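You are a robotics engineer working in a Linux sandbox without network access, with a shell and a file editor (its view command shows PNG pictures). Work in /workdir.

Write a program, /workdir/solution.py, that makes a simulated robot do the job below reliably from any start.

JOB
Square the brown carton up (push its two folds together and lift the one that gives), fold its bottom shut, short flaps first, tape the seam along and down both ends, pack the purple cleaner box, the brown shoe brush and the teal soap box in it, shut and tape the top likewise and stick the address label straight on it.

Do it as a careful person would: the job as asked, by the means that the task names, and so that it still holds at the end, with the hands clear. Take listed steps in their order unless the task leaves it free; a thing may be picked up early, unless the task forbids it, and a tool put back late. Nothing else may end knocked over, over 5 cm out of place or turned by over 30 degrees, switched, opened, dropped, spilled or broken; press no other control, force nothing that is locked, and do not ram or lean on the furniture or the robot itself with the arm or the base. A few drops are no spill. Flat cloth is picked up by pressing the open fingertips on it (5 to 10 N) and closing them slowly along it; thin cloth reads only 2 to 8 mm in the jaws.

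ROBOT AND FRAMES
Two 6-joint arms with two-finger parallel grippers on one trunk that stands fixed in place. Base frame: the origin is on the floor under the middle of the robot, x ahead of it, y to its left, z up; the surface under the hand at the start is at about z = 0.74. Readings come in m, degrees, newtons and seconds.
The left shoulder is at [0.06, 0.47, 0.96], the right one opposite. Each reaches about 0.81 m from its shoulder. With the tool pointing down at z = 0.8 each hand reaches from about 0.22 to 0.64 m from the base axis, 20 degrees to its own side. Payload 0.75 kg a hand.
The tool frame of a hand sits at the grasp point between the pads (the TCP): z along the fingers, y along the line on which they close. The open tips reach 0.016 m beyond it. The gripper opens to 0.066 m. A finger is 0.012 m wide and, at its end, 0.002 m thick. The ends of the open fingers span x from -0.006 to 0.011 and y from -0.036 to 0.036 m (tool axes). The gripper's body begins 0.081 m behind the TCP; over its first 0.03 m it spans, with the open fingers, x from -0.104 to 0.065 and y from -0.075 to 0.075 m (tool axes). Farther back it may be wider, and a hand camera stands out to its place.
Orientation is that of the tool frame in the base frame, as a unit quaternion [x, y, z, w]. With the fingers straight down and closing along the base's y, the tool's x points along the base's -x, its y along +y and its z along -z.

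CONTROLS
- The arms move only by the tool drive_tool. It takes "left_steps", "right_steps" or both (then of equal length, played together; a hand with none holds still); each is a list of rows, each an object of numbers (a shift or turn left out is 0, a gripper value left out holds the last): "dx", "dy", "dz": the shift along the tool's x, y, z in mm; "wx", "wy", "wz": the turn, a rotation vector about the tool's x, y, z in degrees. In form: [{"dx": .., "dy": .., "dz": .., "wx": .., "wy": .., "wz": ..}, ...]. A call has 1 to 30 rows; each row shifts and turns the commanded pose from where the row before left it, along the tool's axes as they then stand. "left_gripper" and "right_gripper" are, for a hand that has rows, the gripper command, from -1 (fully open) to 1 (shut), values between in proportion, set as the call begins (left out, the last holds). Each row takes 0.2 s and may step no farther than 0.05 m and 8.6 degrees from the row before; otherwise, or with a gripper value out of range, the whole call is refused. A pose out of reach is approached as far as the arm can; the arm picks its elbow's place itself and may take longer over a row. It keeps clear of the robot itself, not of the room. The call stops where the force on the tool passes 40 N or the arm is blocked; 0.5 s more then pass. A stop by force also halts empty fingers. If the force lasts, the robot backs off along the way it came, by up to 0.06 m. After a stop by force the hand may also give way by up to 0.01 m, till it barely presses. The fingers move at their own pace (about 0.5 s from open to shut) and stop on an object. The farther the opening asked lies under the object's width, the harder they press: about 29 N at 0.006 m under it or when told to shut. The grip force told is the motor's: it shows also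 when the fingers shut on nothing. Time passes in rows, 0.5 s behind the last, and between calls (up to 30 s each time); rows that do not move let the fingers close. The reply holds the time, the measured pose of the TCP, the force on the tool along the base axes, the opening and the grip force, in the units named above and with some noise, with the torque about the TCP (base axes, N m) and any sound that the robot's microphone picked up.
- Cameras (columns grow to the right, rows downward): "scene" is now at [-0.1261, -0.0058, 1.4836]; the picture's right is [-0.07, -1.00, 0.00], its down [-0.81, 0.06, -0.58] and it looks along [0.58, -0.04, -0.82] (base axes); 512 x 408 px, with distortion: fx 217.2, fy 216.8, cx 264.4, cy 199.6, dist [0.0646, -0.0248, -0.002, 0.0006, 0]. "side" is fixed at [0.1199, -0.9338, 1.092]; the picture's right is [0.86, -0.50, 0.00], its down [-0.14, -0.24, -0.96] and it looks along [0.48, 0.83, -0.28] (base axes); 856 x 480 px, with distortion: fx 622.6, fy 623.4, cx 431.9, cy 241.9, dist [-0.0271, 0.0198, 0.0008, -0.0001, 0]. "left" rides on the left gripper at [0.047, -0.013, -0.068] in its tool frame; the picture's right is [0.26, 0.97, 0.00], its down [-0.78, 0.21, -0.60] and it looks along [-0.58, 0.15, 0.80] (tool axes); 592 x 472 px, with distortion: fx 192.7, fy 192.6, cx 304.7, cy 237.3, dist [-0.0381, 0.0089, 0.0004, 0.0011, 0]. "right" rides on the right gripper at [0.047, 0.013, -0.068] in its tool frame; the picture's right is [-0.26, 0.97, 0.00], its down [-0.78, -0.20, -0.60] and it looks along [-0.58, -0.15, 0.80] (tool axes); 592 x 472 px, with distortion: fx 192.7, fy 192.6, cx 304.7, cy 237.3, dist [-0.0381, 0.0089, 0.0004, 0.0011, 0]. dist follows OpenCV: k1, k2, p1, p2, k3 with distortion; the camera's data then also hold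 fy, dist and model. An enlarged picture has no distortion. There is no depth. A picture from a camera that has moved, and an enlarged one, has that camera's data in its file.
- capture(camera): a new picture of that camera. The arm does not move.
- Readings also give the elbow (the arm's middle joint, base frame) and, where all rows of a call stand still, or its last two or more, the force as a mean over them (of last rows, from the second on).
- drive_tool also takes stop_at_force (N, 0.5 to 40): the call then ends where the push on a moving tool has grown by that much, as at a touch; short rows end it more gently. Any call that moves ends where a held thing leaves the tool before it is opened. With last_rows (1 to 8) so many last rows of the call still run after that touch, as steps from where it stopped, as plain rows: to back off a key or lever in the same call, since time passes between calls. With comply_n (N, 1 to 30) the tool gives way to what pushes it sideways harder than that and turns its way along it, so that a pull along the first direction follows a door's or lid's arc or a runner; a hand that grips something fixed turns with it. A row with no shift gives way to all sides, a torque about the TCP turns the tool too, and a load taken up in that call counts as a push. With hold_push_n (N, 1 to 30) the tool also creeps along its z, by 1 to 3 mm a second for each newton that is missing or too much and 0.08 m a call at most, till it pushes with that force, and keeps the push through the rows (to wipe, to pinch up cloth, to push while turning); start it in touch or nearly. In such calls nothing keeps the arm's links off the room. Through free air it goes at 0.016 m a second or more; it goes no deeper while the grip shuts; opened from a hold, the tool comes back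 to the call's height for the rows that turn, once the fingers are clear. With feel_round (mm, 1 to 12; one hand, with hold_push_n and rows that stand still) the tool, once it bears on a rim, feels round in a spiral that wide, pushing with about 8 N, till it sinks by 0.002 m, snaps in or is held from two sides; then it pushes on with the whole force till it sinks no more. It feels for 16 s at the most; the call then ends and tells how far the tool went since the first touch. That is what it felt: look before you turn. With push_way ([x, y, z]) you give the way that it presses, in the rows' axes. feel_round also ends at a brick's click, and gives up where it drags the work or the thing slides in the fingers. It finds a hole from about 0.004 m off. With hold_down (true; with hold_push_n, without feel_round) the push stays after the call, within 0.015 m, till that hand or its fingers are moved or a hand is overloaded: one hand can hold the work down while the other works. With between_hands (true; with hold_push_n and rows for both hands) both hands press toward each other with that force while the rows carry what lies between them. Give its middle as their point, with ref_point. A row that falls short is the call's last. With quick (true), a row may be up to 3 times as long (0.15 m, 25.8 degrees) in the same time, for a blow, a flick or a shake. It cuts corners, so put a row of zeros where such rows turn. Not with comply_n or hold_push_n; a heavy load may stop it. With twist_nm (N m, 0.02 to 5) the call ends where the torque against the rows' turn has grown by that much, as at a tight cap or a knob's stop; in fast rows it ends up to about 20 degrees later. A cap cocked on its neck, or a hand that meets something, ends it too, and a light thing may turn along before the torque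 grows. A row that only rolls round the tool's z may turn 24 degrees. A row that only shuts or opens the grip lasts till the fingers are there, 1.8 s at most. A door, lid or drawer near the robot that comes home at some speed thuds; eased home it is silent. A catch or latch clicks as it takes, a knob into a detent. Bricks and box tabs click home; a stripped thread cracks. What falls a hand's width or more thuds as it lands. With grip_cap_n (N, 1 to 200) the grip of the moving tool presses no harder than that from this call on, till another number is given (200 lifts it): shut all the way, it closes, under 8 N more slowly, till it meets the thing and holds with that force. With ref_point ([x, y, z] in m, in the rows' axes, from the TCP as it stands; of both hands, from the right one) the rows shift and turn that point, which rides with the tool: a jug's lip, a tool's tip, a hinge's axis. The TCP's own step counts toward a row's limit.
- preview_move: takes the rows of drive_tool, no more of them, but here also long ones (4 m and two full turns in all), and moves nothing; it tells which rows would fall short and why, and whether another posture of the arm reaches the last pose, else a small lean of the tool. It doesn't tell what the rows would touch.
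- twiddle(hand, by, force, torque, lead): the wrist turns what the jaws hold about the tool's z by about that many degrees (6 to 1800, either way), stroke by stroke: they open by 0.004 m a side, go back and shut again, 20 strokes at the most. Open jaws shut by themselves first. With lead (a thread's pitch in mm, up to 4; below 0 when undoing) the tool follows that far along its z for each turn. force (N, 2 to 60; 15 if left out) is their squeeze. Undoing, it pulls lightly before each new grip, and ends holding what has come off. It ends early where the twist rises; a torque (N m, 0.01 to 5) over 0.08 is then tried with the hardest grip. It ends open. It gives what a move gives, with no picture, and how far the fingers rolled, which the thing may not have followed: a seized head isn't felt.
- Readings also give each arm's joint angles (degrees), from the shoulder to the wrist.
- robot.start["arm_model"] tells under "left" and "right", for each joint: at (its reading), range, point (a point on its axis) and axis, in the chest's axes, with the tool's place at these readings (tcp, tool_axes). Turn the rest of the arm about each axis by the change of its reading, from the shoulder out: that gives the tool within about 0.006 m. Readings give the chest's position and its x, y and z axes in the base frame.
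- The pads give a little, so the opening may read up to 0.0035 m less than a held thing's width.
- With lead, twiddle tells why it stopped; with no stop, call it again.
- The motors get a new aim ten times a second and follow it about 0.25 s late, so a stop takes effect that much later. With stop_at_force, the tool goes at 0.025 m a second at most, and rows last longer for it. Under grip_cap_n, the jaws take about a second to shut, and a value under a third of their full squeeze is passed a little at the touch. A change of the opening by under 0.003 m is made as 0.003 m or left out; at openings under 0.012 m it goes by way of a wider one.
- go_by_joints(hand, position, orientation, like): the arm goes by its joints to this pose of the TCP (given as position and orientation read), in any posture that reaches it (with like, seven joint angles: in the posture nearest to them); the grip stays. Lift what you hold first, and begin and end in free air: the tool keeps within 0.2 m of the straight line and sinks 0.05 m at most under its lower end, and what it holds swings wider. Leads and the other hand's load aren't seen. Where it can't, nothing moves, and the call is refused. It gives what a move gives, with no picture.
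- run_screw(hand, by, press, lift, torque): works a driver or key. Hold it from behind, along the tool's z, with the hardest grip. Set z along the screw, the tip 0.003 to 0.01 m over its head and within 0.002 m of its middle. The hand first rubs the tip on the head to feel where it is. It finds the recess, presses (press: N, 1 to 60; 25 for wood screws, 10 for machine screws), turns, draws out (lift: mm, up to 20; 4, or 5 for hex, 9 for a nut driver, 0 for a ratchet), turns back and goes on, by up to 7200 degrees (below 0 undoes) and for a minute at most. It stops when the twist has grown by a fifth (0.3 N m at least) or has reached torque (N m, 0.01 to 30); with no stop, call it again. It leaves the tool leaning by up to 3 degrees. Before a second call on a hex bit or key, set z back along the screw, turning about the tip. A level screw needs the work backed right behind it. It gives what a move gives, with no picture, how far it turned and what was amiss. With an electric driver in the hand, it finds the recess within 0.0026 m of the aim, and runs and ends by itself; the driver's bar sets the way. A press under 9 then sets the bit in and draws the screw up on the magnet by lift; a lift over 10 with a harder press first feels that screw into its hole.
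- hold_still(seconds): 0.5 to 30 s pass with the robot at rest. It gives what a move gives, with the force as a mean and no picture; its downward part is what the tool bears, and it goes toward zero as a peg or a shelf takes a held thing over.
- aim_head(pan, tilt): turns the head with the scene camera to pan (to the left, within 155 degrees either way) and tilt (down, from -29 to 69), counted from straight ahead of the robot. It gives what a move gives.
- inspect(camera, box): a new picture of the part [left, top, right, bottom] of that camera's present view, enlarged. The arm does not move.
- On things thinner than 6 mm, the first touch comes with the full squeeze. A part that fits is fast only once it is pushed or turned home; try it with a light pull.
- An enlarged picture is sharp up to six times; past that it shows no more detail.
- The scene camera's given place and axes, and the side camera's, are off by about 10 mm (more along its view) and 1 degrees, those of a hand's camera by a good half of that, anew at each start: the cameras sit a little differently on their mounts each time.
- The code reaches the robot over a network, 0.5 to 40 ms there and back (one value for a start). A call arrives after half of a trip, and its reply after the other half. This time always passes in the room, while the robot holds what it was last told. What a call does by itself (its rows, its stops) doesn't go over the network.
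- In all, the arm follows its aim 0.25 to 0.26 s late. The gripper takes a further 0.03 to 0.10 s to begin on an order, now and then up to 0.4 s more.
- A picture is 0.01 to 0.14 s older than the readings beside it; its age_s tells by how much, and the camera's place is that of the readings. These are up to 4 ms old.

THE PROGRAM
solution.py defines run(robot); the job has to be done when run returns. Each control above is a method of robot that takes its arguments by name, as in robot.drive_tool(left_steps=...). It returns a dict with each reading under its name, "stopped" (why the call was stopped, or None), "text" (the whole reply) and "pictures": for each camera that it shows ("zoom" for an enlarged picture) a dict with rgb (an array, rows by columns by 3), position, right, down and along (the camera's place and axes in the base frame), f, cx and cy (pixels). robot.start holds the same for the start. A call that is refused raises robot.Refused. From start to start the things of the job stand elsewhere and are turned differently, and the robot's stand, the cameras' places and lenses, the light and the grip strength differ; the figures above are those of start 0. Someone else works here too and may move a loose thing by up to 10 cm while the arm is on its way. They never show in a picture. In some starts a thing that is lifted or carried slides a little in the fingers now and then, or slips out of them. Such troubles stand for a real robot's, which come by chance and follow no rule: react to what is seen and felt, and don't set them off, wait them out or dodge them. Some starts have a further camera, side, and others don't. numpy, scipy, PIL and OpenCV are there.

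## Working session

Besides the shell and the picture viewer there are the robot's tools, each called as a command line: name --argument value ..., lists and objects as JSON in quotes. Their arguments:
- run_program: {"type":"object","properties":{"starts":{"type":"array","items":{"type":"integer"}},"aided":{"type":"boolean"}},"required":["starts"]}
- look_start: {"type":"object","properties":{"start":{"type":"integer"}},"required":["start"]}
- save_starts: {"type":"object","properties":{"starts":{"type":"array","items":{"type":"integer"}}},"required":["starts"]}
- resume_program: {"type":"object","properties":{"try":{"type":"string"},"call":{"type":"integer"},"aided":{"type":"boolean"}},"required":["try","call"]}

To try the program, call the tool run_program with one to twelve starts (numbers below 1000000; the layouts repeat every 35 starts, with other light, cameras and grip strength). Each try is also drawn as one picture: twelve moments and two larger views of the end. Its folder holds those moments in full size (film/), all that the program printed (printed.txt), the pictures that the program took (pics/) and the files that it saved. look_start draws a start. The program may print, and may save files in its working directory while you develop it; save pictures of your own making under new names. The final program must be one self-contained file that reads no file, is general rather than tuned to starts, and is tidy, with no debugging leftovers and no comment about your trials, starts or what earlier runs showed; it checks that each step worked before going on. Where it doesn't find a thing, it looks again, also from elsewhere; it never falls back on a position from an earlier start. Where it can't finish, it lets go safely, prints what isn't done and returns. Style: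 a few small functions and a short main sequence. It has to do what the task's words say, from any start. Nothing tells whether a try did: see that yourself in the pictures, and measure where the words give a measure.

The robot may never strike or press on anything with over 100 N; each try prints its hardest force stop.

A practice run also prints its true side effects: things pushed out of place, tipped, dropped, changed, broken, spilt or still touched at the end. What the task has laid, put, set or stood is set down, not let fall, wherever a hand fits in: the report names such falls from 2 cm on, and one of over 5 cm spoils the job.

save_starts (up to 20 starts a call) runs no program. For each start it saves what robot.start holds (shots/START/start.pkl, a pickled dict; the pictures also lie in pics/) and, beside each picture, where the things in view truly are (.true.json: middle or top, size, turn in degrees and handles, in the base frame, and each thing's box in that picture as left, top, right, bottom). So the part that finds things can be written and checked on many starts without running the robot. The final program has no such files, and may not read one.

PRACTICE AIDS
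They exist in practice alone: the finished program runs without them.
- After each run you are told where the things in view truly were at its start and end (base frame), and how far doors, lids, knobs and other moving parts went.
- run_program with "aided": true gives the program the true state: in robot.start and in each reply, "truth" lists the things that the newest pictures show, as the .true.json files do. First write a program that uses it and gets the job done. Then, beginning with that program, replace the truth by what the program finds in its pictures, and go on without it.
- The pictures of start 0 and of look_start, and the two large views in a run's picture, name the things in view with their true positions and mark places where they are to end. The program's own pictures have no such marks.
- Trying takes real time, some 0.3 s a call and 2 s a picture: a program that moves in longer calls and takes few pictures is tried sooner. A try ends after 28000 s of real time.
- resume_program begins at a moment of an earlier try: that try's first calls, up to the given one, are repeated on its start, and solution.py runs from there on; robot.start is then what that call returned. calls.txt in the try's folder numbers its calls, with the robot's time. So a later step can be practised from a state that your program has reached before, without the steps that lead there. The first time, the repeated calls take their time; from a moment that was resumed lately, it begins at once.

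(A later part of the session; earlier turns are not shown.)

```bash
cd /workdir; cat src/k_tape.py
```

```text
# ------------------------------------------------------------------ taping

SEAM = [(along, 0) for along in np.linspace(-.096, .096, 17)]
NEAR_END, FAR_END = ([(along, -.012), (along, -.031), (along, -.051)] for along in (-.114, .114))
BESIDE = (-.055, -.045, -.038, .038, .045, .055)
AT_END = .126                               # from the carton's middle to the roller's, when that touches an end
STROKES = ((-.031, -.031), (-.044, -.054), (-.016, -.006))      # on an end: from which height to which
ON_TOP = [(lean, 0) for lean in range(46)]
LYING = sorted(itertools.product(range(56, 86), range(-15, 1)), key=lambda way: -5 * way[0] - way[1])


def on_handle(gun, angle=0, reach=ROLLER[0] - GUN_GRIP[0]):
    """The right hand on the gun's handle, with the handle raised by this angle about the nose."""
    grip = GUN_GRIP + vec(ROLLER[0] - GUN_GRIP[0] - reach * cos(angle), 0, GUN_HEIGHT + reach * sin(angle))
    return {RIGHT: rolled_within(RIGHT, (gun.place(grip), rot_z(gun.yaw) @ rot_x(180)), -167, 167)}


def rolling(box, held, along, height, across, lean, tilt):
    """The right hand's pose with the roller at this place over the top; the handle leans back and tilts right."""
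    u, w = heading(box.yaw)
    nose = tilted(u, lean)
    R = turn(u * tilt) @ np.column_stack([nose, np.cross(-w, nose), -w]) @ held[1].T
    return box.at(along, across, box.top + height) - R @ held[0], R


def on_far_end(height, depth, aside=0.0):
    """Where to aim the roller to press at this height: the deeper, the more it sinks and drifts to the right."""
    press = max(depth, 0)
    return AT_END - depth, height + .29 * press, aside + .1 * press, [(-4 - 160 * press, tilt) for tilt in range(26)]


def on_near_end(height, depth, aside=0.0):
    return depth - AT_END, height, aside + .002, LYING


def see_gun(job):
    if not job.rig.holds():
        raise Failed("the tape gun has slipped out")
    return held_gun(job.eyes.from_hand(RIGHT), job.rig.pose(RIGHT))


def take_gun(job):
    """Takes the handle lightly at first, so that the gun swivels in the jaws till its nose is well ahead of them."""
    rig = job.rig
    gun = job.gun = job.approach(job.gun, lambda g: raised(on_handle(g), .15), jaws={RIGHT: .055})
    rig.swing(raised(on_handle(gun), .12))
    rig.move(raised(on_handle(gun), .04), settle=True)
    rig.move(on_handle(gun), step=.015, settle=True)
    rig.take([RIGHT], .012, .03, force=12)
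    job.gun, job.put_back = None, lambda: lay_gun_down(job)
    rig.move(*(on_handle(gun, angle) for angle in (15, 30, 42)), step=.025)
    rig.take([RIGHT], .012, .03)
    rig.move(raised(on_handle(gun, 40), .1), step=.025)


def lay_gun_down(job):
    """Sets the gun's nose where it lay, and lowers the handle about it."""
    rig, place, roller = job.rig, job.gun_place, see_gun(job)[0]
    rig.draw_in(RIGHT, max(0, job.carton.top + .13 - place_of(RIGHT, rig.joints(RIGHT), roller)[2]))
    rig.swing(raised(on_handle(place, 40), .07), roller)
    ahead, _, below = see_gun(job)[0]
    angle, reach = math.degrees(math.atan2(below, ahead)), math.hypot(ahead, below)
    rig.move(raised(on_handle(place, angle, reach), .03), settle=True)
    with suppress(Stopped):
        rig.move(*(raised(on_handle(place, angle * part, reach), .003) for part in (1, .5, 0)), step=.01)
    job.put_back, job.gun = None, place
    rig.grip({RIGHT: .055})
    rig.move(raised(on_handle(place, 0, reach), .16), step=.03)


class Strip:
    """Leads the roller over a shut carton, from its far end toward the robot.

    A place of the roller is (along, height, across, ways); ways are leans and tilts of the handle, the best first.
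    """

    def __init__(self, job):
        self.job, self.rig, self.held = job, job.rig, see_gun(job)

    def pose(self, along, height, across=0.0, ways=ON_TOP):
        for way in ways:
            pose = rolling(self.job.carton, self.held, along, height + self.job.roller_error, across, *way)
            if np.linalg.norm(to_wrist(RIGHT, pose)) < .548 and off_body(pose) > .008:
                break
        return {RIGHT: leaning(RIGHT, pose, .58)}

    def insist(self, move, *poses, **how):
        """Friction may stop a move, and the robot may keep the hand a little off its own body."""
        for _ in range(3):
            with suppress(Stopped):
                return move(*poses, **how)
            hold_down(self.job)             # a stop also ends the left hand's push
        if np.linalg.norm(self.rig.pose(RIGHT)[0] - poses[-1][RIGHT][0]) > .025:
            raise Failed("the tape gun is held up")

    def roll(self, *places, step=.007, settle=False):
        self.insist(self.rig.move, *(self.pose(*place) for place in places), step=step, settle=settle)

    def line_up(self):
        pose = self.rig.pose(RIGHT)
        self.held = lined_up(self.job.eyes.look(pose[0] + pose[1] @ self.held[0] * .3, .22), pose, self.held)

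    def look(self):
        """Finds out how the gun has shifted in the jaws."""
        self.held = see_gun(self.job)
        self.line_up()

    def hover(self, *place):
        self.insist(self.rig.swing, self.pose(*place), point=self.held[0])
        self.look()
        self.roll(place, step=.03, settle=True)

    def tack(self):
        """Shuts the right flap with the roller, and fixes both with a short piece; feels the top's height by it."""
        self.hover(.06, .13, -.02)
        self.hover(.06, .075, -.013)
        self.roll((.06, .04, -.013), (.06, .015), (.06, -.012, .002), (-.035, -.012, .003), step=.008)
        roller = place_of(RIGHT, self.rig.joints(RIGHT), see_gun(self.job)[0])
        self.job.roller_error = np.clip(roller[2] - self.job.carton.top - .01, -.02, .008)
        self.roll((-.03, .15), step=.025)

    def stroke(self, place, start, end, aside, depths):
        """Presses the roller on an end, harder and harder till the tape is heard to take; returns how deep."""
        self.roll(place(start, -.016, aside), step=.012)
        self.look()
        self.roll(place(start, -.016, aside), step=.03, settle=True)
        self.rig.heard.clear()
        for depth in depths:
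            self.roll(place(start, depth, aside))
            if "rip" in self.rig.heard:
                break
        self.roll(place(end, depth, aside))
        self.roll(place(end, 0, aside), place(end, -.016, aside), step=.012)
        return depth if "rip" in self.rig.heard else None

    def down_end(self, place, strokes, depths):
        """Tapes an end in short strokes; those after the first need to be little harder than it."""
        enough = depths[-1]
        for start, end in strokes:
            depth = self.stroke(place, start, end, 0, [depth for depth in depths if depth <= enough])
            for aside, part in ((-.005, -.7), (.005, 0)):
                if depth is None:
                    self.job.find_carton()
                    depth = self.stroke(place, start, start + part * (end - start), aside, depths)
            enough = depths[-1] if depth is None else max(depth + .011, depths[2])

    def far_end(self):
        self.hover(.15, .06)
        self.roll(on_far_end(-.02, -.021), step=.035)
        self.down_end(on_far_end, STROKES, (0, .028, .038, .047, .055))
        self.roll(on_far_end(.02, -.02), (.14, .04), step=.02)
        self.job.find_carton()

    def seam(self):
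        """The arm gives way sideways as it presses; that is measured and made up for as the roller goes."""
        again = self.job.passes % 4
        give, w, first = .006, heading(self.job.carton.yaw)[1], .093 + .005 * (again % 2)
        self.hover(first, .035)
        for along in np.linspace(first, -.097, 5):
            self.roll((along, -.011 - .002 * again, np.interp(along, (.05, .09), (.006, .002)) - give), step=.008)
            self.line_up()
            (p, R), (goal, aimed) = self.rig.pose(RIGHT), self.rig.goal(RIGHT)
            give = np.clip((p - goal + (R - aimed) @ self.held[0]) @ w, 0, .012)
        self.roll((-.097, .03), step=.012)

    def shove(self):
        """Pushes the carton away from the robot with the roller; the left hand goes along just above its flap."""
        box, by = self.job.carton, lacking_room(self.job.carton) + .011
        pushed = box.moved(heading(box.yaw)[0] * by)
        self.roll(on_near_end(-.016, -.016), step=.012)
        self.look()
        self.roll(on_near_end(-.016, -.016), step=.03, settle=True)
        with suppress(Stopped):
            self.rig.move(folding(box, 75, [LEFT], .034), step=.01)
            self.rig.move(self.pose(by - AT_END, -.016, 0, LYING) | folding(pushed, 75, [LEFT], .034), step=.007)
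        self.job.carton = pushed
        self.roll(on_near_end(-.016, -.022), on_near_end(.02, -.022), step=.012)
        self.job.find_carton()
        hold_down(self.job)

    def near_end(self):
        self.hover(-.11, .04, 0, LYING)
        self.roll(on_near_end(.02, -.016), step=.012)
        for _ in range(2):
            if lacking_room(self.job.carton) > .008:
                self.shove()
        strokes = STROKES if lacking_room(self.job.carton) < .012 else STROKES[::2]
        self.down_end(on_near_end, strokes, (.009, .013, .017, .021))

    def tear_off(self):
        """Draws the tape over the blade, and takes the gun out of the head camera's way."""
        self.rig.move(raised({RIGHT: self.rig.pose(RIGHT)}, .14), step=.025)
        self.held = see_gun(self.job)
        self.rig.swing(self.pose(0, .15, -.16), self.held[0])


def taped(view, box, places):
    """For each place on the seam's line, as (along, height): whether it is redder than the card beside it."""
    redness = np.where(np.isin(view.kind, (CARD, TAPE, WOOD)), view.hue[..., 0], np.nan)

    def shown(along, height, acrosses, otherwise):
        points = np.array([box.at(along, across, box.top + height) for across in acrosses])
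        return np.nanmedian(np.append(view.sample(redness, points), otherwise))

    return np.array([shown(*place, (.001, .005, .009, .013), 0) > shown(*place, BESIDE, HUES[CARD][0]) + .05
                     for place in places])


def head_sees(job, places):
    return taped(job.eyes.look(job.carton.at(z=job.carton.top), .2), job.carton, places)


def behind(box):
    """The right hand beyond the far end, with its camera looking back between the open fingers."""
    u = heading(box.yaw)[0]
    pose = leaning(RIGHT, (box.at(.175, -.005, box.top + .005), frame(tilted(u, 12), u)))
    return {RIGHT: rolled_within(RIGHT, pose, -167, 167)}


def far_end_taped(job):
    rig, box = job.rig, job.find_carton()
    rig.swing(raised(behind(box), .1), jaws={RIGHT: OPEN})
    rig.move(behind(box), settle=True)
    view = job.eyes.from_hand(RIGHT)
    rig.move(raised(behind(box), .12))
    return taped(view, fitted(view, box), FAR_END)


def tack_down(job, strip):
    for _ in range(4):
        if head_sees(job, SEAM[:13]).sum() > 3:
            return job.find_carton(replace(job.carton, right=90))
        strip.tack()
    raise Failed("the tape does not take")


def lay_tape(job):
    """Goes over what is bare."""
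    strip = Strip(job)
    tack_down(job, strip)
    for name, lay in zip(STRIP, (strip.far_end, strip.seam, strip.near_end)):
        if name in job.bare:
            lay()
            job.bare.remove(name)
    strip.tear_off()
    job.passes += 1


def find_bare(job):
    """What is still to be taped; after two passes, 4 cm down an end will do."""
    far, needed = far_end_taped(job), 3 if job.passes < 2 else 2
    job.rig.swing({RIGHT: READY[RIGHT]})
    seen = far[:needed], head_sees(job, SEAM), head_sees(job, NEAR_END)[:needed]
    return {name for name, places in zip(STRIP, seen) if not places.all()}


def seal(job, shut):
    """Shuts the long flaps, and tapes the seam and both ends while the left hand holds the carton."""
    rig = job.rig
    if job.bare:
        if job.gun is None:                 # it has slipped out
            rig.swing(REST)
            find_gun(job)
        shut(job)
        take_gun(job)
        job.find_carton()
        lay_tape(job)
        lay_gun_down(job)
        lifted = raised({LEFT: rig.pose(LEFT)}, .02)
        rig.move(lifted, raised(backed(lifted, .07), .02), step=.02)
    job.bare = find_bare(job)
    if job.bare:
        raise Failed("tape is missing on the " + " and the ".join(sorted(job.bare)))
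    job.bare, job.passes = set(STRIP), 0
```

```bash
cd /workdir; cat src/b_robot.py
```

```text
# ------------------------------------------------------------------ the arms

SHOULDER = {LEFT: vec(.06, .47, .96), RIGHT: vec(.06, -.47, .96)}
UPPER_ARM, FOREARM, HAND, KINK = .3059, .3, .2, 11.2
LIMITS = np.array([(-175, 175), (-104, 70), (2, 178), (-175, 175), (-105, 126), (-175, 175)])
PLAY = vec(.22, .75, .42, .31, .36, .3)     # friction keeps each joint this far behind its aim
STIFFNESS = vec(250, 265, 227, 25, 37, 25)  # N m per radian
FINGERTIP, OPEN = vec(.003, 0, .016), .066
DOWN = np.diag([-1.0, 1.0, -1.0])
REST = {LEFT: (vec(.28, .50, 1.05), DOWN), RIGHT: (vec(.28, -.55, 1.05), DOWN)}
READY = {LEFT: (vec(.28, .28, 1.04), DOWN), RIGHT: (vec(.28, -.36, 1.04), DOWN)}


def forward(hand, q):
    s = -SIDE[hand]
    upper, fore = rot_z(s * q[0]) @ rot_y(q[1] + KINK), rot_z(s * q[0]) @ rot_y(q[1] + q[2])
    R = fore @ rot_z(s * q[3]) @ rot_y(q[4]) @ rot_z(s * q[5])
    return SHOULDER[hand] + upper[:, 2] * UPPER_ARM + fore[:, 2] * FOREARM + R[:, 2] * HAND, R


def place_of(hand, q, point):
    p, R = forward(hand, q)
    return p + R @ point


def to_wrist(hand, pose):
    return pose[0] - pose[1][:, 2] * HAND - SHOULDER[hand]


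def inverse(hand, pose, near=None, flipped=False):
    """The joint angles for a pose, or None out of reach. Near, if given, decides on the wrist's posture."""
    d, s = to_wrist(hand, pose), -SIDE[hand]
    span = np.linalg.norm(d)
    if not .1 < span < UPPER_ARM + FOREARM - .002:
        return None
    pan, dip = np.degrees([math.atan2(d[1], d[0]), math.acos(d[2] / span)])
    upper = dip - math.degrees(math.acos((UPPER_ARM ** 2 + span ** 2 - FOREARM ** 2) / (2 * UPPER_ARM * span)))
    fore = dip + math.degrees(math.acos((FOREARM ** 2 + span ** 2 - UPPER_ARM ** 2) / (2 * FOREARM * span)))
    M = (rot_z(pan) @ rot_y(fore)).T @ pose[1]
    wrist = np.degrees([s * math.atan2(M[1, 2], M[0, 2]), math.acos(np.clip(M[2, 2], -1, 1)),
                        s * math.atan2(M[2, 1], -M[2, 0])])
    q = vec(s * pan, upper - KINK, fore - upper + KINK, *wrist)
    postures = q, wrap(q * vec(1, 1, 1, 1, -1, 1) + vec(0, 0, 0, 180, 0, 180))
    if near is None:
        return postures[flipped]
    return min((near + wrap(k - near) for k in postures), key=lambda k: np.abs(k - near).sum())


def room(q):
    """How far the joints are from their ends."""
    return -99.0 if q is None else float(np.minimum(q - LIMITS[:, 0], LIMITS[:, 1] - q).min())


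def off_body(pose):
    """How much nearer the hand could come to the robot's own platform, or the wrist to its column."""
    x, _, z = pose[0] - pose[1][:, 2] * .12
    return min(math.hypot(max(x - .17, 0), max(z - .83, 0)) - .09, pose[0][0] - pose[1][0, 2] * HAND + .15)


def reachable(hand, pose):
    """Whether the arm gets there with room to spare."""
    q = inverse(hand, pose)
    return off_body(pose) > 0 and room(q) > 5 and q[4] > 15 and np.linalg.norm(to_wrist(hand, pose)) < .594


def spare_reach(hand, pose):
    """Roughly how much farther the arm could go before it is stretched or a joint is at its end."""
    return min(.6 - np.linalg.norm(to_wrist(hand, pose)), room(inverse(hand, pose)) / 400)


def by_tip(point, R):
    return point - R @ FINGERTIP, R


def leaning(hand, pose, span=.588):
    """The pose, with the wrist leant toward the shoulder about the fingertips as far as the reach calls for."""
    tip = pose[0] + pose[1] @ FINGERTIP
    for _ in range(50):
        d = to_wrist(hand, pose)
        if np.linalg.norm(d) < span:
            break
        pose = by_tip(tip, turn(unit(np.cross(pose[1][:, 2], d))) @ pose[1])
    return pose


def rolled_within(hand, pose, least, most):
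    """The pose, turned about the fingers no more than it takes to keep the last joint between these angles."""
    q, middle = inverse(hand, pose), (least + most) / 2
    return pose if q is None else forward(hand, np.r_[q[:5], np.clip(middle + wrap(q[5] - middle), least, most)])


def raised(waypoint, by):
    """A waypoint that much higher, or shifted by that vector; the hands lean if they have to."""
    return {hand: leaning(hand, shifted(pose, by if np.ndim(by) else UP * by)) for hand, pose in waypoint.items()}


def at_least(waypoint, z):
    """A waypoint with the hands that are lower raised to this height."""
    return {hand: leaning(hand, shifted(pose, UP * max(0, z - pose[0][2]))) for hand, pose in waypoint.items()}


def backed(waypoint, by):
    """A waypoint drawn back along the fingers."""
    return {hand: leaning(hand, shifted(pose, -pose[1][:, 2] * by)) for hand, pose in waypoint.items()}


def pushing(waypoint, force, point=FINGERTIP):
    """The waypoint at which the soft joints make the hands push with this force at this point of the tool."""
    def beyond(hand, pose):
        q = inverse(hand, pose)
        if q is None:
            return pose
        levers = np.degrees([place_of(hand, q + nudge, point) - place_of(hand, q, point) for nudge in np.eye(6)])
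        return forward(hand, q + np.degrees(levers @ force / STIFFNESS))

    return {hand: beyond(hand, pose) for hand, pose in waypoint.items()}


def rows_between(a, b, step, angle):
    distance, rotation = np.linalg.norm(b[0] - a[0]), np.linalg.norm(turn_of(a[1].T @ b[1]))
    return max(1, math.ceil(max(distance / step, rotation / angle) - 1e-6))


class Arm:
    """Where one arm is meant to be, and what is known of its errors."""

    def __init__(self, hand, reply):
        self.hand = hand
        self.offset = np.zeros(6)           # true joint angles minus those read
        self.start_from(reply)

    def reading(self, reply):
        return np.delete(reply[f"{self.hand}_joint angles"], 2)

    def start_from(self, reply):
        self.joints = self.reading(reply) + self.offset
        self.way, self.bias = np.zeros(6), np.zeros(6)
        self.command = forward(self.hand, self.reading(reply))

    def aim(self, q):
        """The command that brings the arm to these joint angles in spite of its weight and friction."""
        upper, fore = sin(q[1] + KINK), sin(q[1] + q[2])
        hand = fore * cos(q[4]) + cos(q[1] + q[2]) * cos(q[3]) * sin(q[4])
        sag = vec(0, 1.17 * upper + .68 * fore + .16 * hand, .32 * fore + .13 * hand, 0, 0, 0)
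        play = PLAY + vec(0, .39 * abs(sag[1]), 0, 0, 0, 0)
        return forward(self.hand, q - self.offset + self.bias + play * self.way - sag)

    def aims(self, path):
        """The commands for a path of joint angles; the first one only takes up the play."""
        commands = []
        for q in path:
            self.way = np.where(np.abs(q - self.joints) > .02, np.sign(q - self.joints), self.way)
            commands += [self.aim(q)] if commands else [self.aim(self.joints), self.aim(q)]
            self.joints = q
        return commands

    def correct(self, error):
        """Pushes on the joints that fell short, and turns gently back those that went too far."""
        back = (error * self.way <= 0) & (np.abs(error) > .15)
        self.bias = np.clip(self.bias + np.where(back, .3, 1) * error, -3, 3)
        self.way = np.where(back, .5 * np.sign(error), self.way)

    def row(self, pose):
        p, R = self.command
        self.command = pose
        step = np.r_[R.T @ (pose[0] - p) * 1000, turn_of(R.T @ pose[1])]
        return dict(zip(("dx", "dy", "dz", "wx", "wy", "wz"), step.tolist()))


class Rig:
    """Moves the hands to true poses. A waypoint is a dict with a pose for one hand or for each."""

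    def __init__(self, robot):
        self.robot, self.reply, self.heard = robot, robot.start, []
        self.arms = {hand: Arm(hand, robot.start) for hand in SIDE}
        self.taken = {}                     # the least width of what each hand took last

    def joints(self, hand):
        return self.arms[hand].reading(self.reply) + self.arms[hand].offset

    def pose(self, hand):
        return forward(hand, self.joints(hand))

    def goal(self, hand):
        return forward(hand, self.arms[hand].joints)

    def poses(self):
        return {hand: self.pose(hand) for hand in SIDE}

    def lag(self, hand):
        """How far something keeps the hand from its goal."""
        return np.linalg.norm(self.pose(hand)[0] - self.goal(hand)[0])

    def width(self, hand):
        return self.reply[f"{hand}_gripper_width"]

    def holds(self):
        return any(self.width(hand) > least for hand, least in self.taken.items())

    def wait(self, seconds):
        self.reply = self.robot.hold_still(seconds=seconds)

    def grip(self, widths, **how):
        """Sets the opening of the jaws; 0 shuts them."""
        self.play({hand: [self.arms[hand].command] * 3 for hand in widths}, widths, **how)

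    def take(self, hands, least, most, force=200):
        """Shuts the jaws and checks that they hold something of about the right width."""
        self.grip(dict.fromkeys(hands, 0), grip_cap_n=force)
        self.taken = dict.fromkeys(hands, least)
        if not all(least < self.width(hand) < most for hand in hands):
            raise Failed("the jaws did not close on the thing")

    def move(self, *waypoints, step=.04, jaws=None, settle=False):
        """Moves along straight lines, by this step at most in each row."""
        paths = {hand: [self.arms[hand].joints] for waypoint in waypoints for hand in waypoint}
        for waypoint in waypoints:
            starts = {hand: forward(hand, path[-1]) for hand, path in paths.items()}
            rows = max(rows_between(starts[hand], pose, step, 7.5) for hand, pose in waypoint.items())
            for row, (hand, path) in itertools.product(range(rows), paths.items()):
                q = inverse(hand, blend(starts[hand], waypoint.get(hand, starts[hand]), (row + 1) / rows), path[-1])
                if room(q) < 1:
                    raise Failed(f"the {hand} arm does not reach")
                path.append(q)
        self.follow(paths, jaws, settle)

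    def swing(self, waypoint, point=np.zeros(3), jaws=None, settle=False, flipped=False):
        """Turns the wrist joints evenly to a pose, while a point in the tool's frame goes straight there."""
        ends = {hand: inverse(hand, pose, flipped=flipped) for hand, pose in waypoint.items()}
        for hand, q in ends.items():
            if room(q) < 1:
                raise Failed(f"the {hand} arm does not reach")
            self.arms[hand].bias *= .5
        rows = max(max(math.ceil(np.abs(q - self.arms[hand].joints).max() / 7),
                       rows_between(self.goal(hand), waypoint[hand], .04, 7.5)) for hand, q in ends.items())
        self.follow({hand: straightened(hand, np.linspace(self.arms[hand].joints, q, rows + 1), point)
                     for hand, q in ends.items()}, jaws, settle)

    def draw_in(self, hand, up):
        """Raises an arm, then bends it if it is stretched: the friction of both at once would read as a collision."""
        path, R = [self.arms[hand].joints], self.goal(hand)[1]
        bend = max(0, 75 - path[0][2])
        for by in (vec(0, -120 * up - .6 * bend, -.5, 0, 0, 0), vec(0, .5, bend, 0, 0, 0)):
            for q in np.linspace(path[-1], path[-1] + by, 2 + int(np.abs(by).max() / 2))[1:]:
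                p, axes = forward(hand, q)
                path.append(inverse(hand, (p + (R - axes)[:, 2] * HAND, R), path[-1]))
        self.follow({hand: path}, None, False)

    def touch(self, waypoint):
        """Lowers the hands in small steps till they are held up; returns how far above these poses that is."""
        def heights():
            return {hand: self.pose(hand)[0][2] - pose[0][2] for hand, pose in waypoint.items()}

        self.move(raised(waypoint, .008), step=.015)
        free = waypoint
        for height in np.arange(.004, -.021, -.004):
            before = heights()
            self.move(raised(free, height))
            now = heights()
            free = {hand: free[hand] for hand in free if now[hand] < max(before[hand] - .0015, height + .002)}
            if not free:
                return now
        raise Failed("the fingertips feel nothing")

    def follow(self, paths, jaws, settle):
        self.play({hand: self.arms[hand].aims(path[1:]) for hand, path in paths.items()}, jaws)
        for hand in paths:                  # the arm may have flipped its wrist on the way
            q = inverse(hand, self.goal(hand), self.joints(hand))
            self.arms[hand].joints = self.arms[hand].joints if q is None else q
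        for _ in range(2 if settle else 0):
            off = [hand for hand in paths if self.lag(hand) > .002]
            for arm in map(self.arms.get, off):
                arm.correct(arm.joints - self.joints(arm.hand))
            if off:
                self.play({hand: [self.arms[hand].aim(self.arms[hand].joints)] for hand in off})

    def play(self, commands, jaws=None, **how):
        """Sends commanded poses as rows, in as many calls as they need."""
        jaws = jaws or {}
        count = max(map(len, commands.values()))
        commands = {hand: [self.arms[hand].command] * count for hand in jaws} | commands
        rows, last = [], {hand: self.arms[hand].command for hand in commands}
        for poses in zip(*commands.values()):
            poses = dict(zip(commands, poses))
            parts = max(rows_between(last[hand], pose, .049, 8.5) for hand, pose in poses.items())
            rows += [{h: blend(last[h], pose, (i + 1) / parts) for h, pose in poses.items()} for i in range(parts)]
            last = poses
        grippers = {f"{hand}_gripper": 1 - 2 * min(width / OPEN, 1) for hand, width in jaws.items()}
        for first in range(0, len(rows), 30):
            steps = {f"{h}_steps": [self.arms[h].row(row[h]) for row in rows[first:first + 30]] for h in commands}
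            self.reply = self.robot.drive_tool(**steps, **grippers, **how)
            self.heard += re.findall(r"\b(rip|snap)\b", self.reply["text"])
            trouble = self.reply["stopped"] or "out of reach" in self.reply["text"] and "a pose is out of reach"
            if trouble:
                for hand in SIDE if self.reply["stopped"] else commands:
                    self.arms[hand].start_from(self.reply)
                raise (Failed if "left the tool" in trouble else Stopped)(trouble)

    def jump(self, hand, pose, flipped=False):
        """Goes by the joints through free air; this also clears any drift of the commanded pose."""
        arm = self.arms[hand]
        q = inverse(hand, pose, flipped=flipped)
        p, R = forward(hand, q - arm.offset)
        self.reply = self.robot.go_by_joints(hand=hand, position=p.tolist(), like=np.insert(q, 2, 0).tolist(),
                                             orientation=Rotation.from_matrix(R).as_quat().tolist())
        arm.start_from(self.reply)
        if self.reply["stopped"]:
            raise Failed(self.reply["stopped"])
        arm.joints, arm.command = q, (p, R)


def straightened(hand, path, point):
    """A path of joint angles on which a point in the tool's frame goes straight, unless that stretches the arm."""
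    line = np.linspace(place_of(hand, path[0], point), place_of(hand, path[-1], point), len(path))
    least_bend = min(KINK + 52, path[0][2], path[-1][2])
    for q, target in zip(path[1:-1], line[1:-1]):
        for joints in (3, 3, 3, 2):
            here = place_of(hand, q, point)
            J = np.column_stack([place_of(hand, q + nudge, point) - here for nudge in np.eye(6)[:joints]])
            q[:joints] += np.linalg.solve(J.T @ J + 2e-7 * np.eye(joints), J.T @ (target - here))
            q[2] = max(q[2], least_bend)
    return path
```

```bash
cd /workdir; grep -n -B6 -A6 '!!' runs/101_start2052/log.txt | cut -c1-220 | head -70; echo ------; grep -n -B5 -A4 '!!.*jaws' runs/101_start2046/log.txt | cut -c1-220 | head -30; echo; cat runs/101_start2052/calls.txt | head -5; cat tools/tail.py | head -120
```

```text
160- 178  275.0 take_gun:5           d1  R[-1  1 -4] w55 F17 
161- 179  275.7 take_gun:5           d1  R[-1  1 -2] w55 F7 
162- 180  277.0 take_gun:6           d4  R[-2  1  4] w55 F11 
163- 181  277.7 take_gun:6           d1  R[-1  1  3] w55 F20 
164- 182  278.4 take_gun:6           d1  R[1 0 3] w55 F24 
165- 183  284.3 take_gun:7           d3  R[3 2 3] w43 F19 
166:!! seal_bottom: the jaws did not close on the thing
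167- 184  285.6 tried:3              d3  L[  7 -10  40] w66 F21 R[ 3 -1  3] w66 F16 
168- 185  287.2 tried:3              d5  L[ 0  0 14] w66 F8 R[ 1 -2 -3] w66 F8 
169- 186  289.1 tried:3              d7  L[-2  3 12] w66 F8 R[-2 -5 -9] w66 F18 
170- 187  290.8 tried:3              g0  L[-122  261    2] w66 F14 
171- 188  293.1 tried:3              g0  R[-217  298    5] w66 F12 
172- 189  294.3 shut_long_flaps:3    d3  L[1 0 0] w66 F13 R[0 0 1] w66 F10 
--
190- 207  325.0 take_gun:5           d1  R[ 0  2 -2] w54 F7 
191- 208  325.7 take_gun:5           d1  R[-2  0 -3] w54 F14 
192- 209  327.0 take_gun:6           d4  R[ 1 -2  3] w54 F8 
193- 210  327.7 take_gun:6           d1  R[ 1 -2  3] w54 F16 
194- 211  328.4 take_gun:6           d1  R[ 2 -2  3] w53 F18 
195- 212  334.4 take_gun:7           d3  R[3 2 3] w40 F13 
196:!! seal_bottom: the jaws did not close on the thing
197- 213  335.7 tried:3              d3  L[  7 -10  39] w66 F20 R[3 0 4] w66 F14 
198- 214  337.2 tried:3              d5  L[ 1 -1 13] w66 F8 R[ 0  2 -1] w66 F8 
199- 215  339.1 tried:3              d7  L[ 0  2 12] w66 F8 R[-2 -1 -2] w66 F7 
200- 216  340.8 tried:3              g0  L[-122  254    2] w66 F14 
201- 217  343.2 tried:3              g0  R[-220  289    5] w66 F13 
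202:!! Not done: shut and tape the bottom; turn it over; open the top; pack the cleaner box; pack
203-END 218 343.2 c[ 0.356 -0.059  0.861] yaw-23.5 uz0.00 vz-1.00 th89 bb54 fb53 lb96 rb96
204-
205-    brown carton: {'centre': [0.324, -0.129, 0.861], 'size': [0.22, 0.091, 0.004], 'yaw': -23.0, 'tilt': 90, 'foot_top_z': [0.816, 0.907]} 
206-    purple cleaner box: {'centre': [0.412, 0.491, 0.761], 'size': [0.135, 0.042, 0.042], 'yaw': 1.0, 'tilt': 0, 'foot_top_z': [0.74, 0.782]} 
207-    brown carton inside: {'top': [0.355, -0.059, 0.901], 'size': [0.208, 0.138], 'yaw': -23.0} 
208-    brown shoe brush: {'centre': [0.551, 0.522, 0.756], 'size': [0.104, 0.04, 0.033], 'yaw': -90.0, 'tilt': 0, 'foot_top_z': [0.74, 0.773]} 
------
60-  83  104.0 take_good:13         d3  L[ 0 -1 -1] w63 F8 
61-  84  105.3 take_good:14         d4  L[ 9 -2 17] w63 F13 
62-  85  106.0 take_good:14         d1  L[-5  0 -7] w64 F19 
63-  86  106.7 take_good:14         d1  L[-6  0 -5] w63 F20 
64-  87  108.2 take_good:15         d3  L[-5 -1 -3] w0 F19 
65:!! park: the jaws did not close on the thing
66-  88  109.3 tried:3              d3  L[-5 -1 -3] w0 F18 R[ 1 -1 -2] w66 F1 
67-  89  110.5 tried:3              d3  L[ -7   1 -15] w0 F8 R[ 1  0 -3] w66 F12 
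68-  90  112.4 tried:3              d7  L[ -4  -3 -15] w0 F9 R[ 1 -1 -3] w66 F3 
69-  91  114.4 tried:3              g0  L[-104  270    2] w0 F14 

1 1.4 s aim_head
2 1.4 s capture
3 1.5 s capture
4 3.8 s go_by_joints
5 5.5 s go_by_joints
# ---- development only: logging, truth, resuming
import sys,pickle,glob,time,traceback,os
np.set_printoptions(precision=3,suppress=True,linewidth=200)
LOG=open('log.txt','a'); DATA=open('data.pkl','ab')
def log(*a): print(*a,file=LOG,flush=True)
def caller(skip=('move','swing','follow','play','grip','take','touch','wait','jump','roll','approach','call','f','find','look','views','from_hand','dev_find','<lambda>','see_gun','find_carton','<genexpr>','<dictcomp>','dev_gun','hover','line_up','dev_line','dev_stroke','stroke','down_end','insist','draw_in')):
    f=sys._getframe(1); out=[]
    while f and len(out)<1:
        if f.f_code.co_name not in skip and f.f_code.co_name!='caller': out.append(f'{f.f_code.co_name}:{f.f_lineno-f.f_code.co_firstlineno}')
        f=f.f_back
    return out[0]
def cpose(T):
    th=[t['now'] if 'left' in n or 'right' in n else 180-t['now'] for n,t in T.items() if n.endswith(' wall')]; th=th[0] if th else 90
    e=vec(cos(th),0,sin(th)); n=vec(-sin(th),0,cos(th)); V=vec(0,1,0)
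    mid={'front':-.075*e-vec(0,0,.002),'back':.075*e+vec(0,0,.002),'left':vec(-.11,0,0)+.002*n,'right':vec(.11,0,0)-.002*n}; P=[];Q=[]
    for k,m in mid.items():
        w=T.get('brown carton' if k=='front' else f'brown carton {k} wall')
        if w: P.append(m); Q.append(w['centre'])
        for f,s in(('top',1),('bottom',-1)):
            t=T.get(f'brown carton {k} {f} flap')
            if t: P.append(m+V*s*(.046 if k in('front','back') else .042)); Q.append(t['pivot'])
    if len(P)<3: return None
    P,Q=np.array(P),np.array(Q); R=Rotation.align_vectors(Q-Q.mean(0),P-P.mean(0))[0].as_matrix(); return Q.mean(0)-R@P.mean(0),R,th
def carton_text(T):
    c=cpose(T)
    if not c: return '-'
    c,M,th=c; yaw=wrap(math.degrees(math.atan2(M[1,0],M[0,0]))+45,180)-45
    return f"c{c} yaw{yaw:.1f} uz{M[2,0]:.2f} vz{M[2,1]:.2f} th{th:.0f} "+' '.join(f"{n[13]}{n.split()[3][0]}{t['now']:.0f}" for n,t in sorted(T.items()) if n.endswith(' flap') and abs(t['now'])>4)
NAMES={'cleaner box':'purple cleaner box','shoe brush':'brown shoe brush','soap box':'teal soap box','label':'address label'}
class Spy:
    def __init__(s,robot): s.r=robot; s.start=robot.start; s.Refused=robot.Refused; s.n=0; s.T={}; s.job=None; s.last=robot.start; s.pics=-1; s.hp=0; s.t0=time.time()
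    def call(s,name,**k):
        try: r=getattr(s.r,name)(**k)
        except s.Refused as e: log('   REFUSED',name,caller(),e); raise
        s.n+=1; s.last=r if 'time_s' in r else s.last; s.pics+=name=='inspect'; s.hp+=name=='capture'
        if name in('capture','inspect') and 'truth' in r: s.T={t['name']:t for t in r['truth']}
        return r
    def __getattr__(s,name):
        def f(**k):
            r=s.call(name,**k)
            if name in('drive_tool','go_by_joints','hold_still') and s.job:
                rig=s.job.rig; rig.reply=r; who=caller(); hands=[h for h in SIDE if k.get(h+'_steps') or k.get('hand')==h]
                n=len(k.get(hands[0]+'_steps',[])) if hands else 0
                for h in hands: a=rig.arms[h]; pickle.dump((s.n,who,h,name,n,a.joints-a.offset,a.way,a.bias,inverse(h,a.command,a.reading(r)),a.reading(r),r[h+'_contact_force'],r[h+'_ft_torque'],r['stopped']),DATA); DATA.flush()
                heard=re.findall(r'heard[^\n]*',r['text'])
                log(f"{s.n:4d} {r['time_s']:6.1f} {who:20s} {name[0]}{n:<2d}",*[f"{h[0].upper()}{np.round(1000*(rig.pose(h)[0]-rig.goal(h)[0])).astype(int)} w{1000*rig.width(h):.0f} F{np.linalg.norm(r[h+'_contact_force']):.0f}" for h in hands],*heard,*re.findall(r'out of reach[^\n]*',r['text']),re.sub(r'the force on the tool passed its limit| ?\(the readings.*|; the commanded.*','',r['stopped'] or ''))
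                if CONFIG.get('snap')=='all' and who.split(':')[0] not in('calibrate','survey') or who.split(':')[0] in CONFIG.get('snap','').split():
                    if n>1 and getattr(s.job,'carton',None):
                        s.job.eyes.look(s.job.carton.at(z=.83) if 'good' not in who else rig.pose(LEFT)[0],.27); t=true_roller(s.job) if who.split(':')[0] in('far_end','near_end','tack') else None; log(f'        pic{s.pics}',carton_text(s.T)) if not t else log(f'     roller pic{s.pics} TRUE{np.round(1000*t[0]).astype(int)} {t[1]:.0f} lean{t[2]:.0f}',*re.findall(r'[fb][bt]\d+',carton_text(s.T)))
                        if CONFIG.get('side') and 'side' in s.start['pictures']: s.call('capture',camera='side')
            return r
        return f
_find=Eyes.find
def dev_find(self,guess,reach=.3):
    spy=self.robot; t0=time.process_time()
    try: t=_find(self,guess,reach)
    except Failed: log(f'     FIND FAILED pic{spy.pics}',guess,'|',carton_text(spy.T)); raise
    finally: FINDS.append((spy.pics,guess,locals().get('t'),self.fix,self.whole.white)); pickle.dump([(p,*[None if x is None else (type(x).__name__,vars(x)) for x in(g,f)],a,b) for p,g,f,a,b in FINDS],open('finds.pkl','wb'))
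    T=spy.T; txt=f"({t.x:.3f} {t.y:.3f} {t.yaw:.0f})"+''.join(f' {k}{getattr(t,k):.0f}' for k in t.loose)
    if t.name=='carton':
        c=cpose(T)
        if c: txt+=f" err{np.round(1000*((t.centre() if isinstance(t,Sleeve) else t.at(z=t.middle))-c[0])).astype(int)} | "+carton_text(T)
    else:
        k=T.get(NAMES.get(t.name)) or next((v for n,v in T.items() if t.name=='tape gun' and 'gun' in n and 'centre' in v),None)
        if k: txt+=f" err{np.round(1000*(t.at()-k['centre'])[:2]).astype(int)} {wrap(t.yaw-k['yaw']-90*(t.name=='label'),180):.0f} z{k['centre'][2]:.3f} tilt{k['tilt']}"
    log(f'     find pic{spy.pics} {caller()} {t.name}',txt,f'{time.process_time()-t0:.1f}s'); return t
FINDS=[]; Eyes.find=dev_find
_see=see_gun
def dev_gun(job):
    roller,axes=_see(job); p,R=job.rig.pose(RIGHT); k=next((v for n,v in job.robot.T.items() if 'gun' in n and 'centre' in v),None)
    log(f'     gun cap{job.robot.hp} sag{math.degrees(math.asin(axes[2,0])):.0f} skew{math.degrees(math.asin(axes[1,0])):.0f} roller{roller}',np.round(1000*(p+R@(roller-axes@ROLLER)-k['centre'])).astype(int) if k else '')
    return roller,axes
see_gun=dev_gun
def true_roller(job):
    spy=job.robot; box=job.carton; T=spy.T; k=T.get('red tape gun'); c=cpose(T)
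    if not(k and c and 'handles' in k): return None
    yaw=wrap(math.degrees(math.atan2(c[1][1,0],c[1][0,0]))+45,180)-45; ut,wt=heading(yaw); a=unit(vec(*k['centre'])-k['handles'][0])
    n=unit(np.cross(-wt,a)); ang=math.atan2(.0175,.0936); a2=a*math.cos(ang)-n*math.sin(ang); b2=np.cross(-wt,a2)
    r=k['centre']+a2*ROLLER[0]+b2*ROLLER[1]-c[0]-UP*.048
    return vec(r@ut,r@wt,r[2]),math.degrees(math.asin(a2@wt)),math.degrees(math.asin(a2@ut))
_line=Strip.line_up; LINES=[]
def dev_line(self):
    job=self.job; before=self.held; _line(self); spy=job.robot; box=job.carton; u,w=heading(box.yaw); B=np.array([u,w,UP]); p,R=job.rig.pose(RIGHT); t=true_roller(job)
    f=lambda h:f"{np.round(1000*B@(p+R@h[0]-box.at(z=box.top))).astype(int)} {math.degrees(math.asin(R@h[1][:,0]@w)):.0f}"
    log(f'     line pic{spy.pics} {f(before)} > {f(self.held)}',t and f"TRUE{np.round(1000*t[0]).astype(int)} {t[1]:.0f} lean{t[2]:.0f}")
    LINES.append((spy.pics,job.eyes.fix,job.eyes.whole.white,(p,R),before,vars(box),t)); pickle.dump(LINES,open('lines.pkl','wb'))
Strip.line_up=dev_line
_stroke=Strip.stroke
def dev_stroke(self,place,start,end,aside,depths):
    job=self.job; rig=self.rig; old=self.roll; seen=[]; calls=[]
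    def roll(*p,**k):
        old(*p,**k)
        if len(p)!=1 or k: return
        calls.append(p[0]); rolled=any(s.startswith('d') for s in seen); done='rip' in rig.heard or len(calls)==len(depths)
        if rolled or done or (len(calls)==1 and CONFIG.get('press') and place is on_near_end):
            t=None
            if CONFIG.get('press') and place is on_near_end: job.eyes.look(job.carton.at(z=.83),.27); t=true_roller(job)
            seen.append(('> ' if rolled else f"d{1000*depths[len(calls)-1]:.0f} " if done else '1st ')+(f"TRUE{np.round(1000*t[0]).astype(int).tolist()} y{t[1]:.0f} l{t[2]:.0f} " if t else '')+'R'*rig.heard.count('rip'))
    self.roll=roll
    try: r=_stroke(self,place,start,end,aside,depths)
    finally: del self.roll
    log(f"D {place.__name__[3:-4]} h{1000*start:.0f} sag{math.degrees(math.asin(self.held[1][2,0])):.0f} a{1000*aside:.0f} e{1000*job.roller_error:.0f} w{1000*rig.width(RIGHT):.0f}",*seen); return r
Strip.stroke=dev_stroke
_taped=taped; TAPED=[]
def taped(view,box,places):
    b=_taped(view,box,places); spy=SPY[0]; hand=view.size[0]>550
    log(f'     bare pic{spy.pics if not hand else "cap%d"%spy.hp}',{id(SEAM):'seam',id(NEAR_END):'near',id(FAR_END):'far'}.get(id(places),'tack'),''.join('.#'[int(k)] for k in b))
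    TAPED.append((hand,spy.pics,view.origin,view.axes,view.white,vars(box),places,b)); pickle.dump(TAPED,open('taped.pkl','wb')); return b
SPY=[]
def log_gun(job):
    spy=job.robot; job.eyes.look(vec(.45,-.2,TABLE),.6); k=spy.T.get('red tape gun')
    if not k and 'side' in spy.start['pictures']: spy.call('capture',camera='side'); k=spy.T.get('red tape gun')
    log(f'     GUN pic{spy.pics}',k and {a:b for a,b in k.items() if a in('centre','yaw','tilt','handles','size')},carton_text(spy.T))
_letgo=let_go
def let_go(job):
    slipped=job.put_back and not job.rig.holds(); _letgo(job)
    if slipped: log_gun(job)
_inside=shows_inside
def shows_inside(job,good):
    box=job.carton; _fh=job.eyes.from_hand; view=_fh(LEFT); job.eyes.from_hand=lambda h:view; r=_inside(job,good); del job.eyes.from_hand
```

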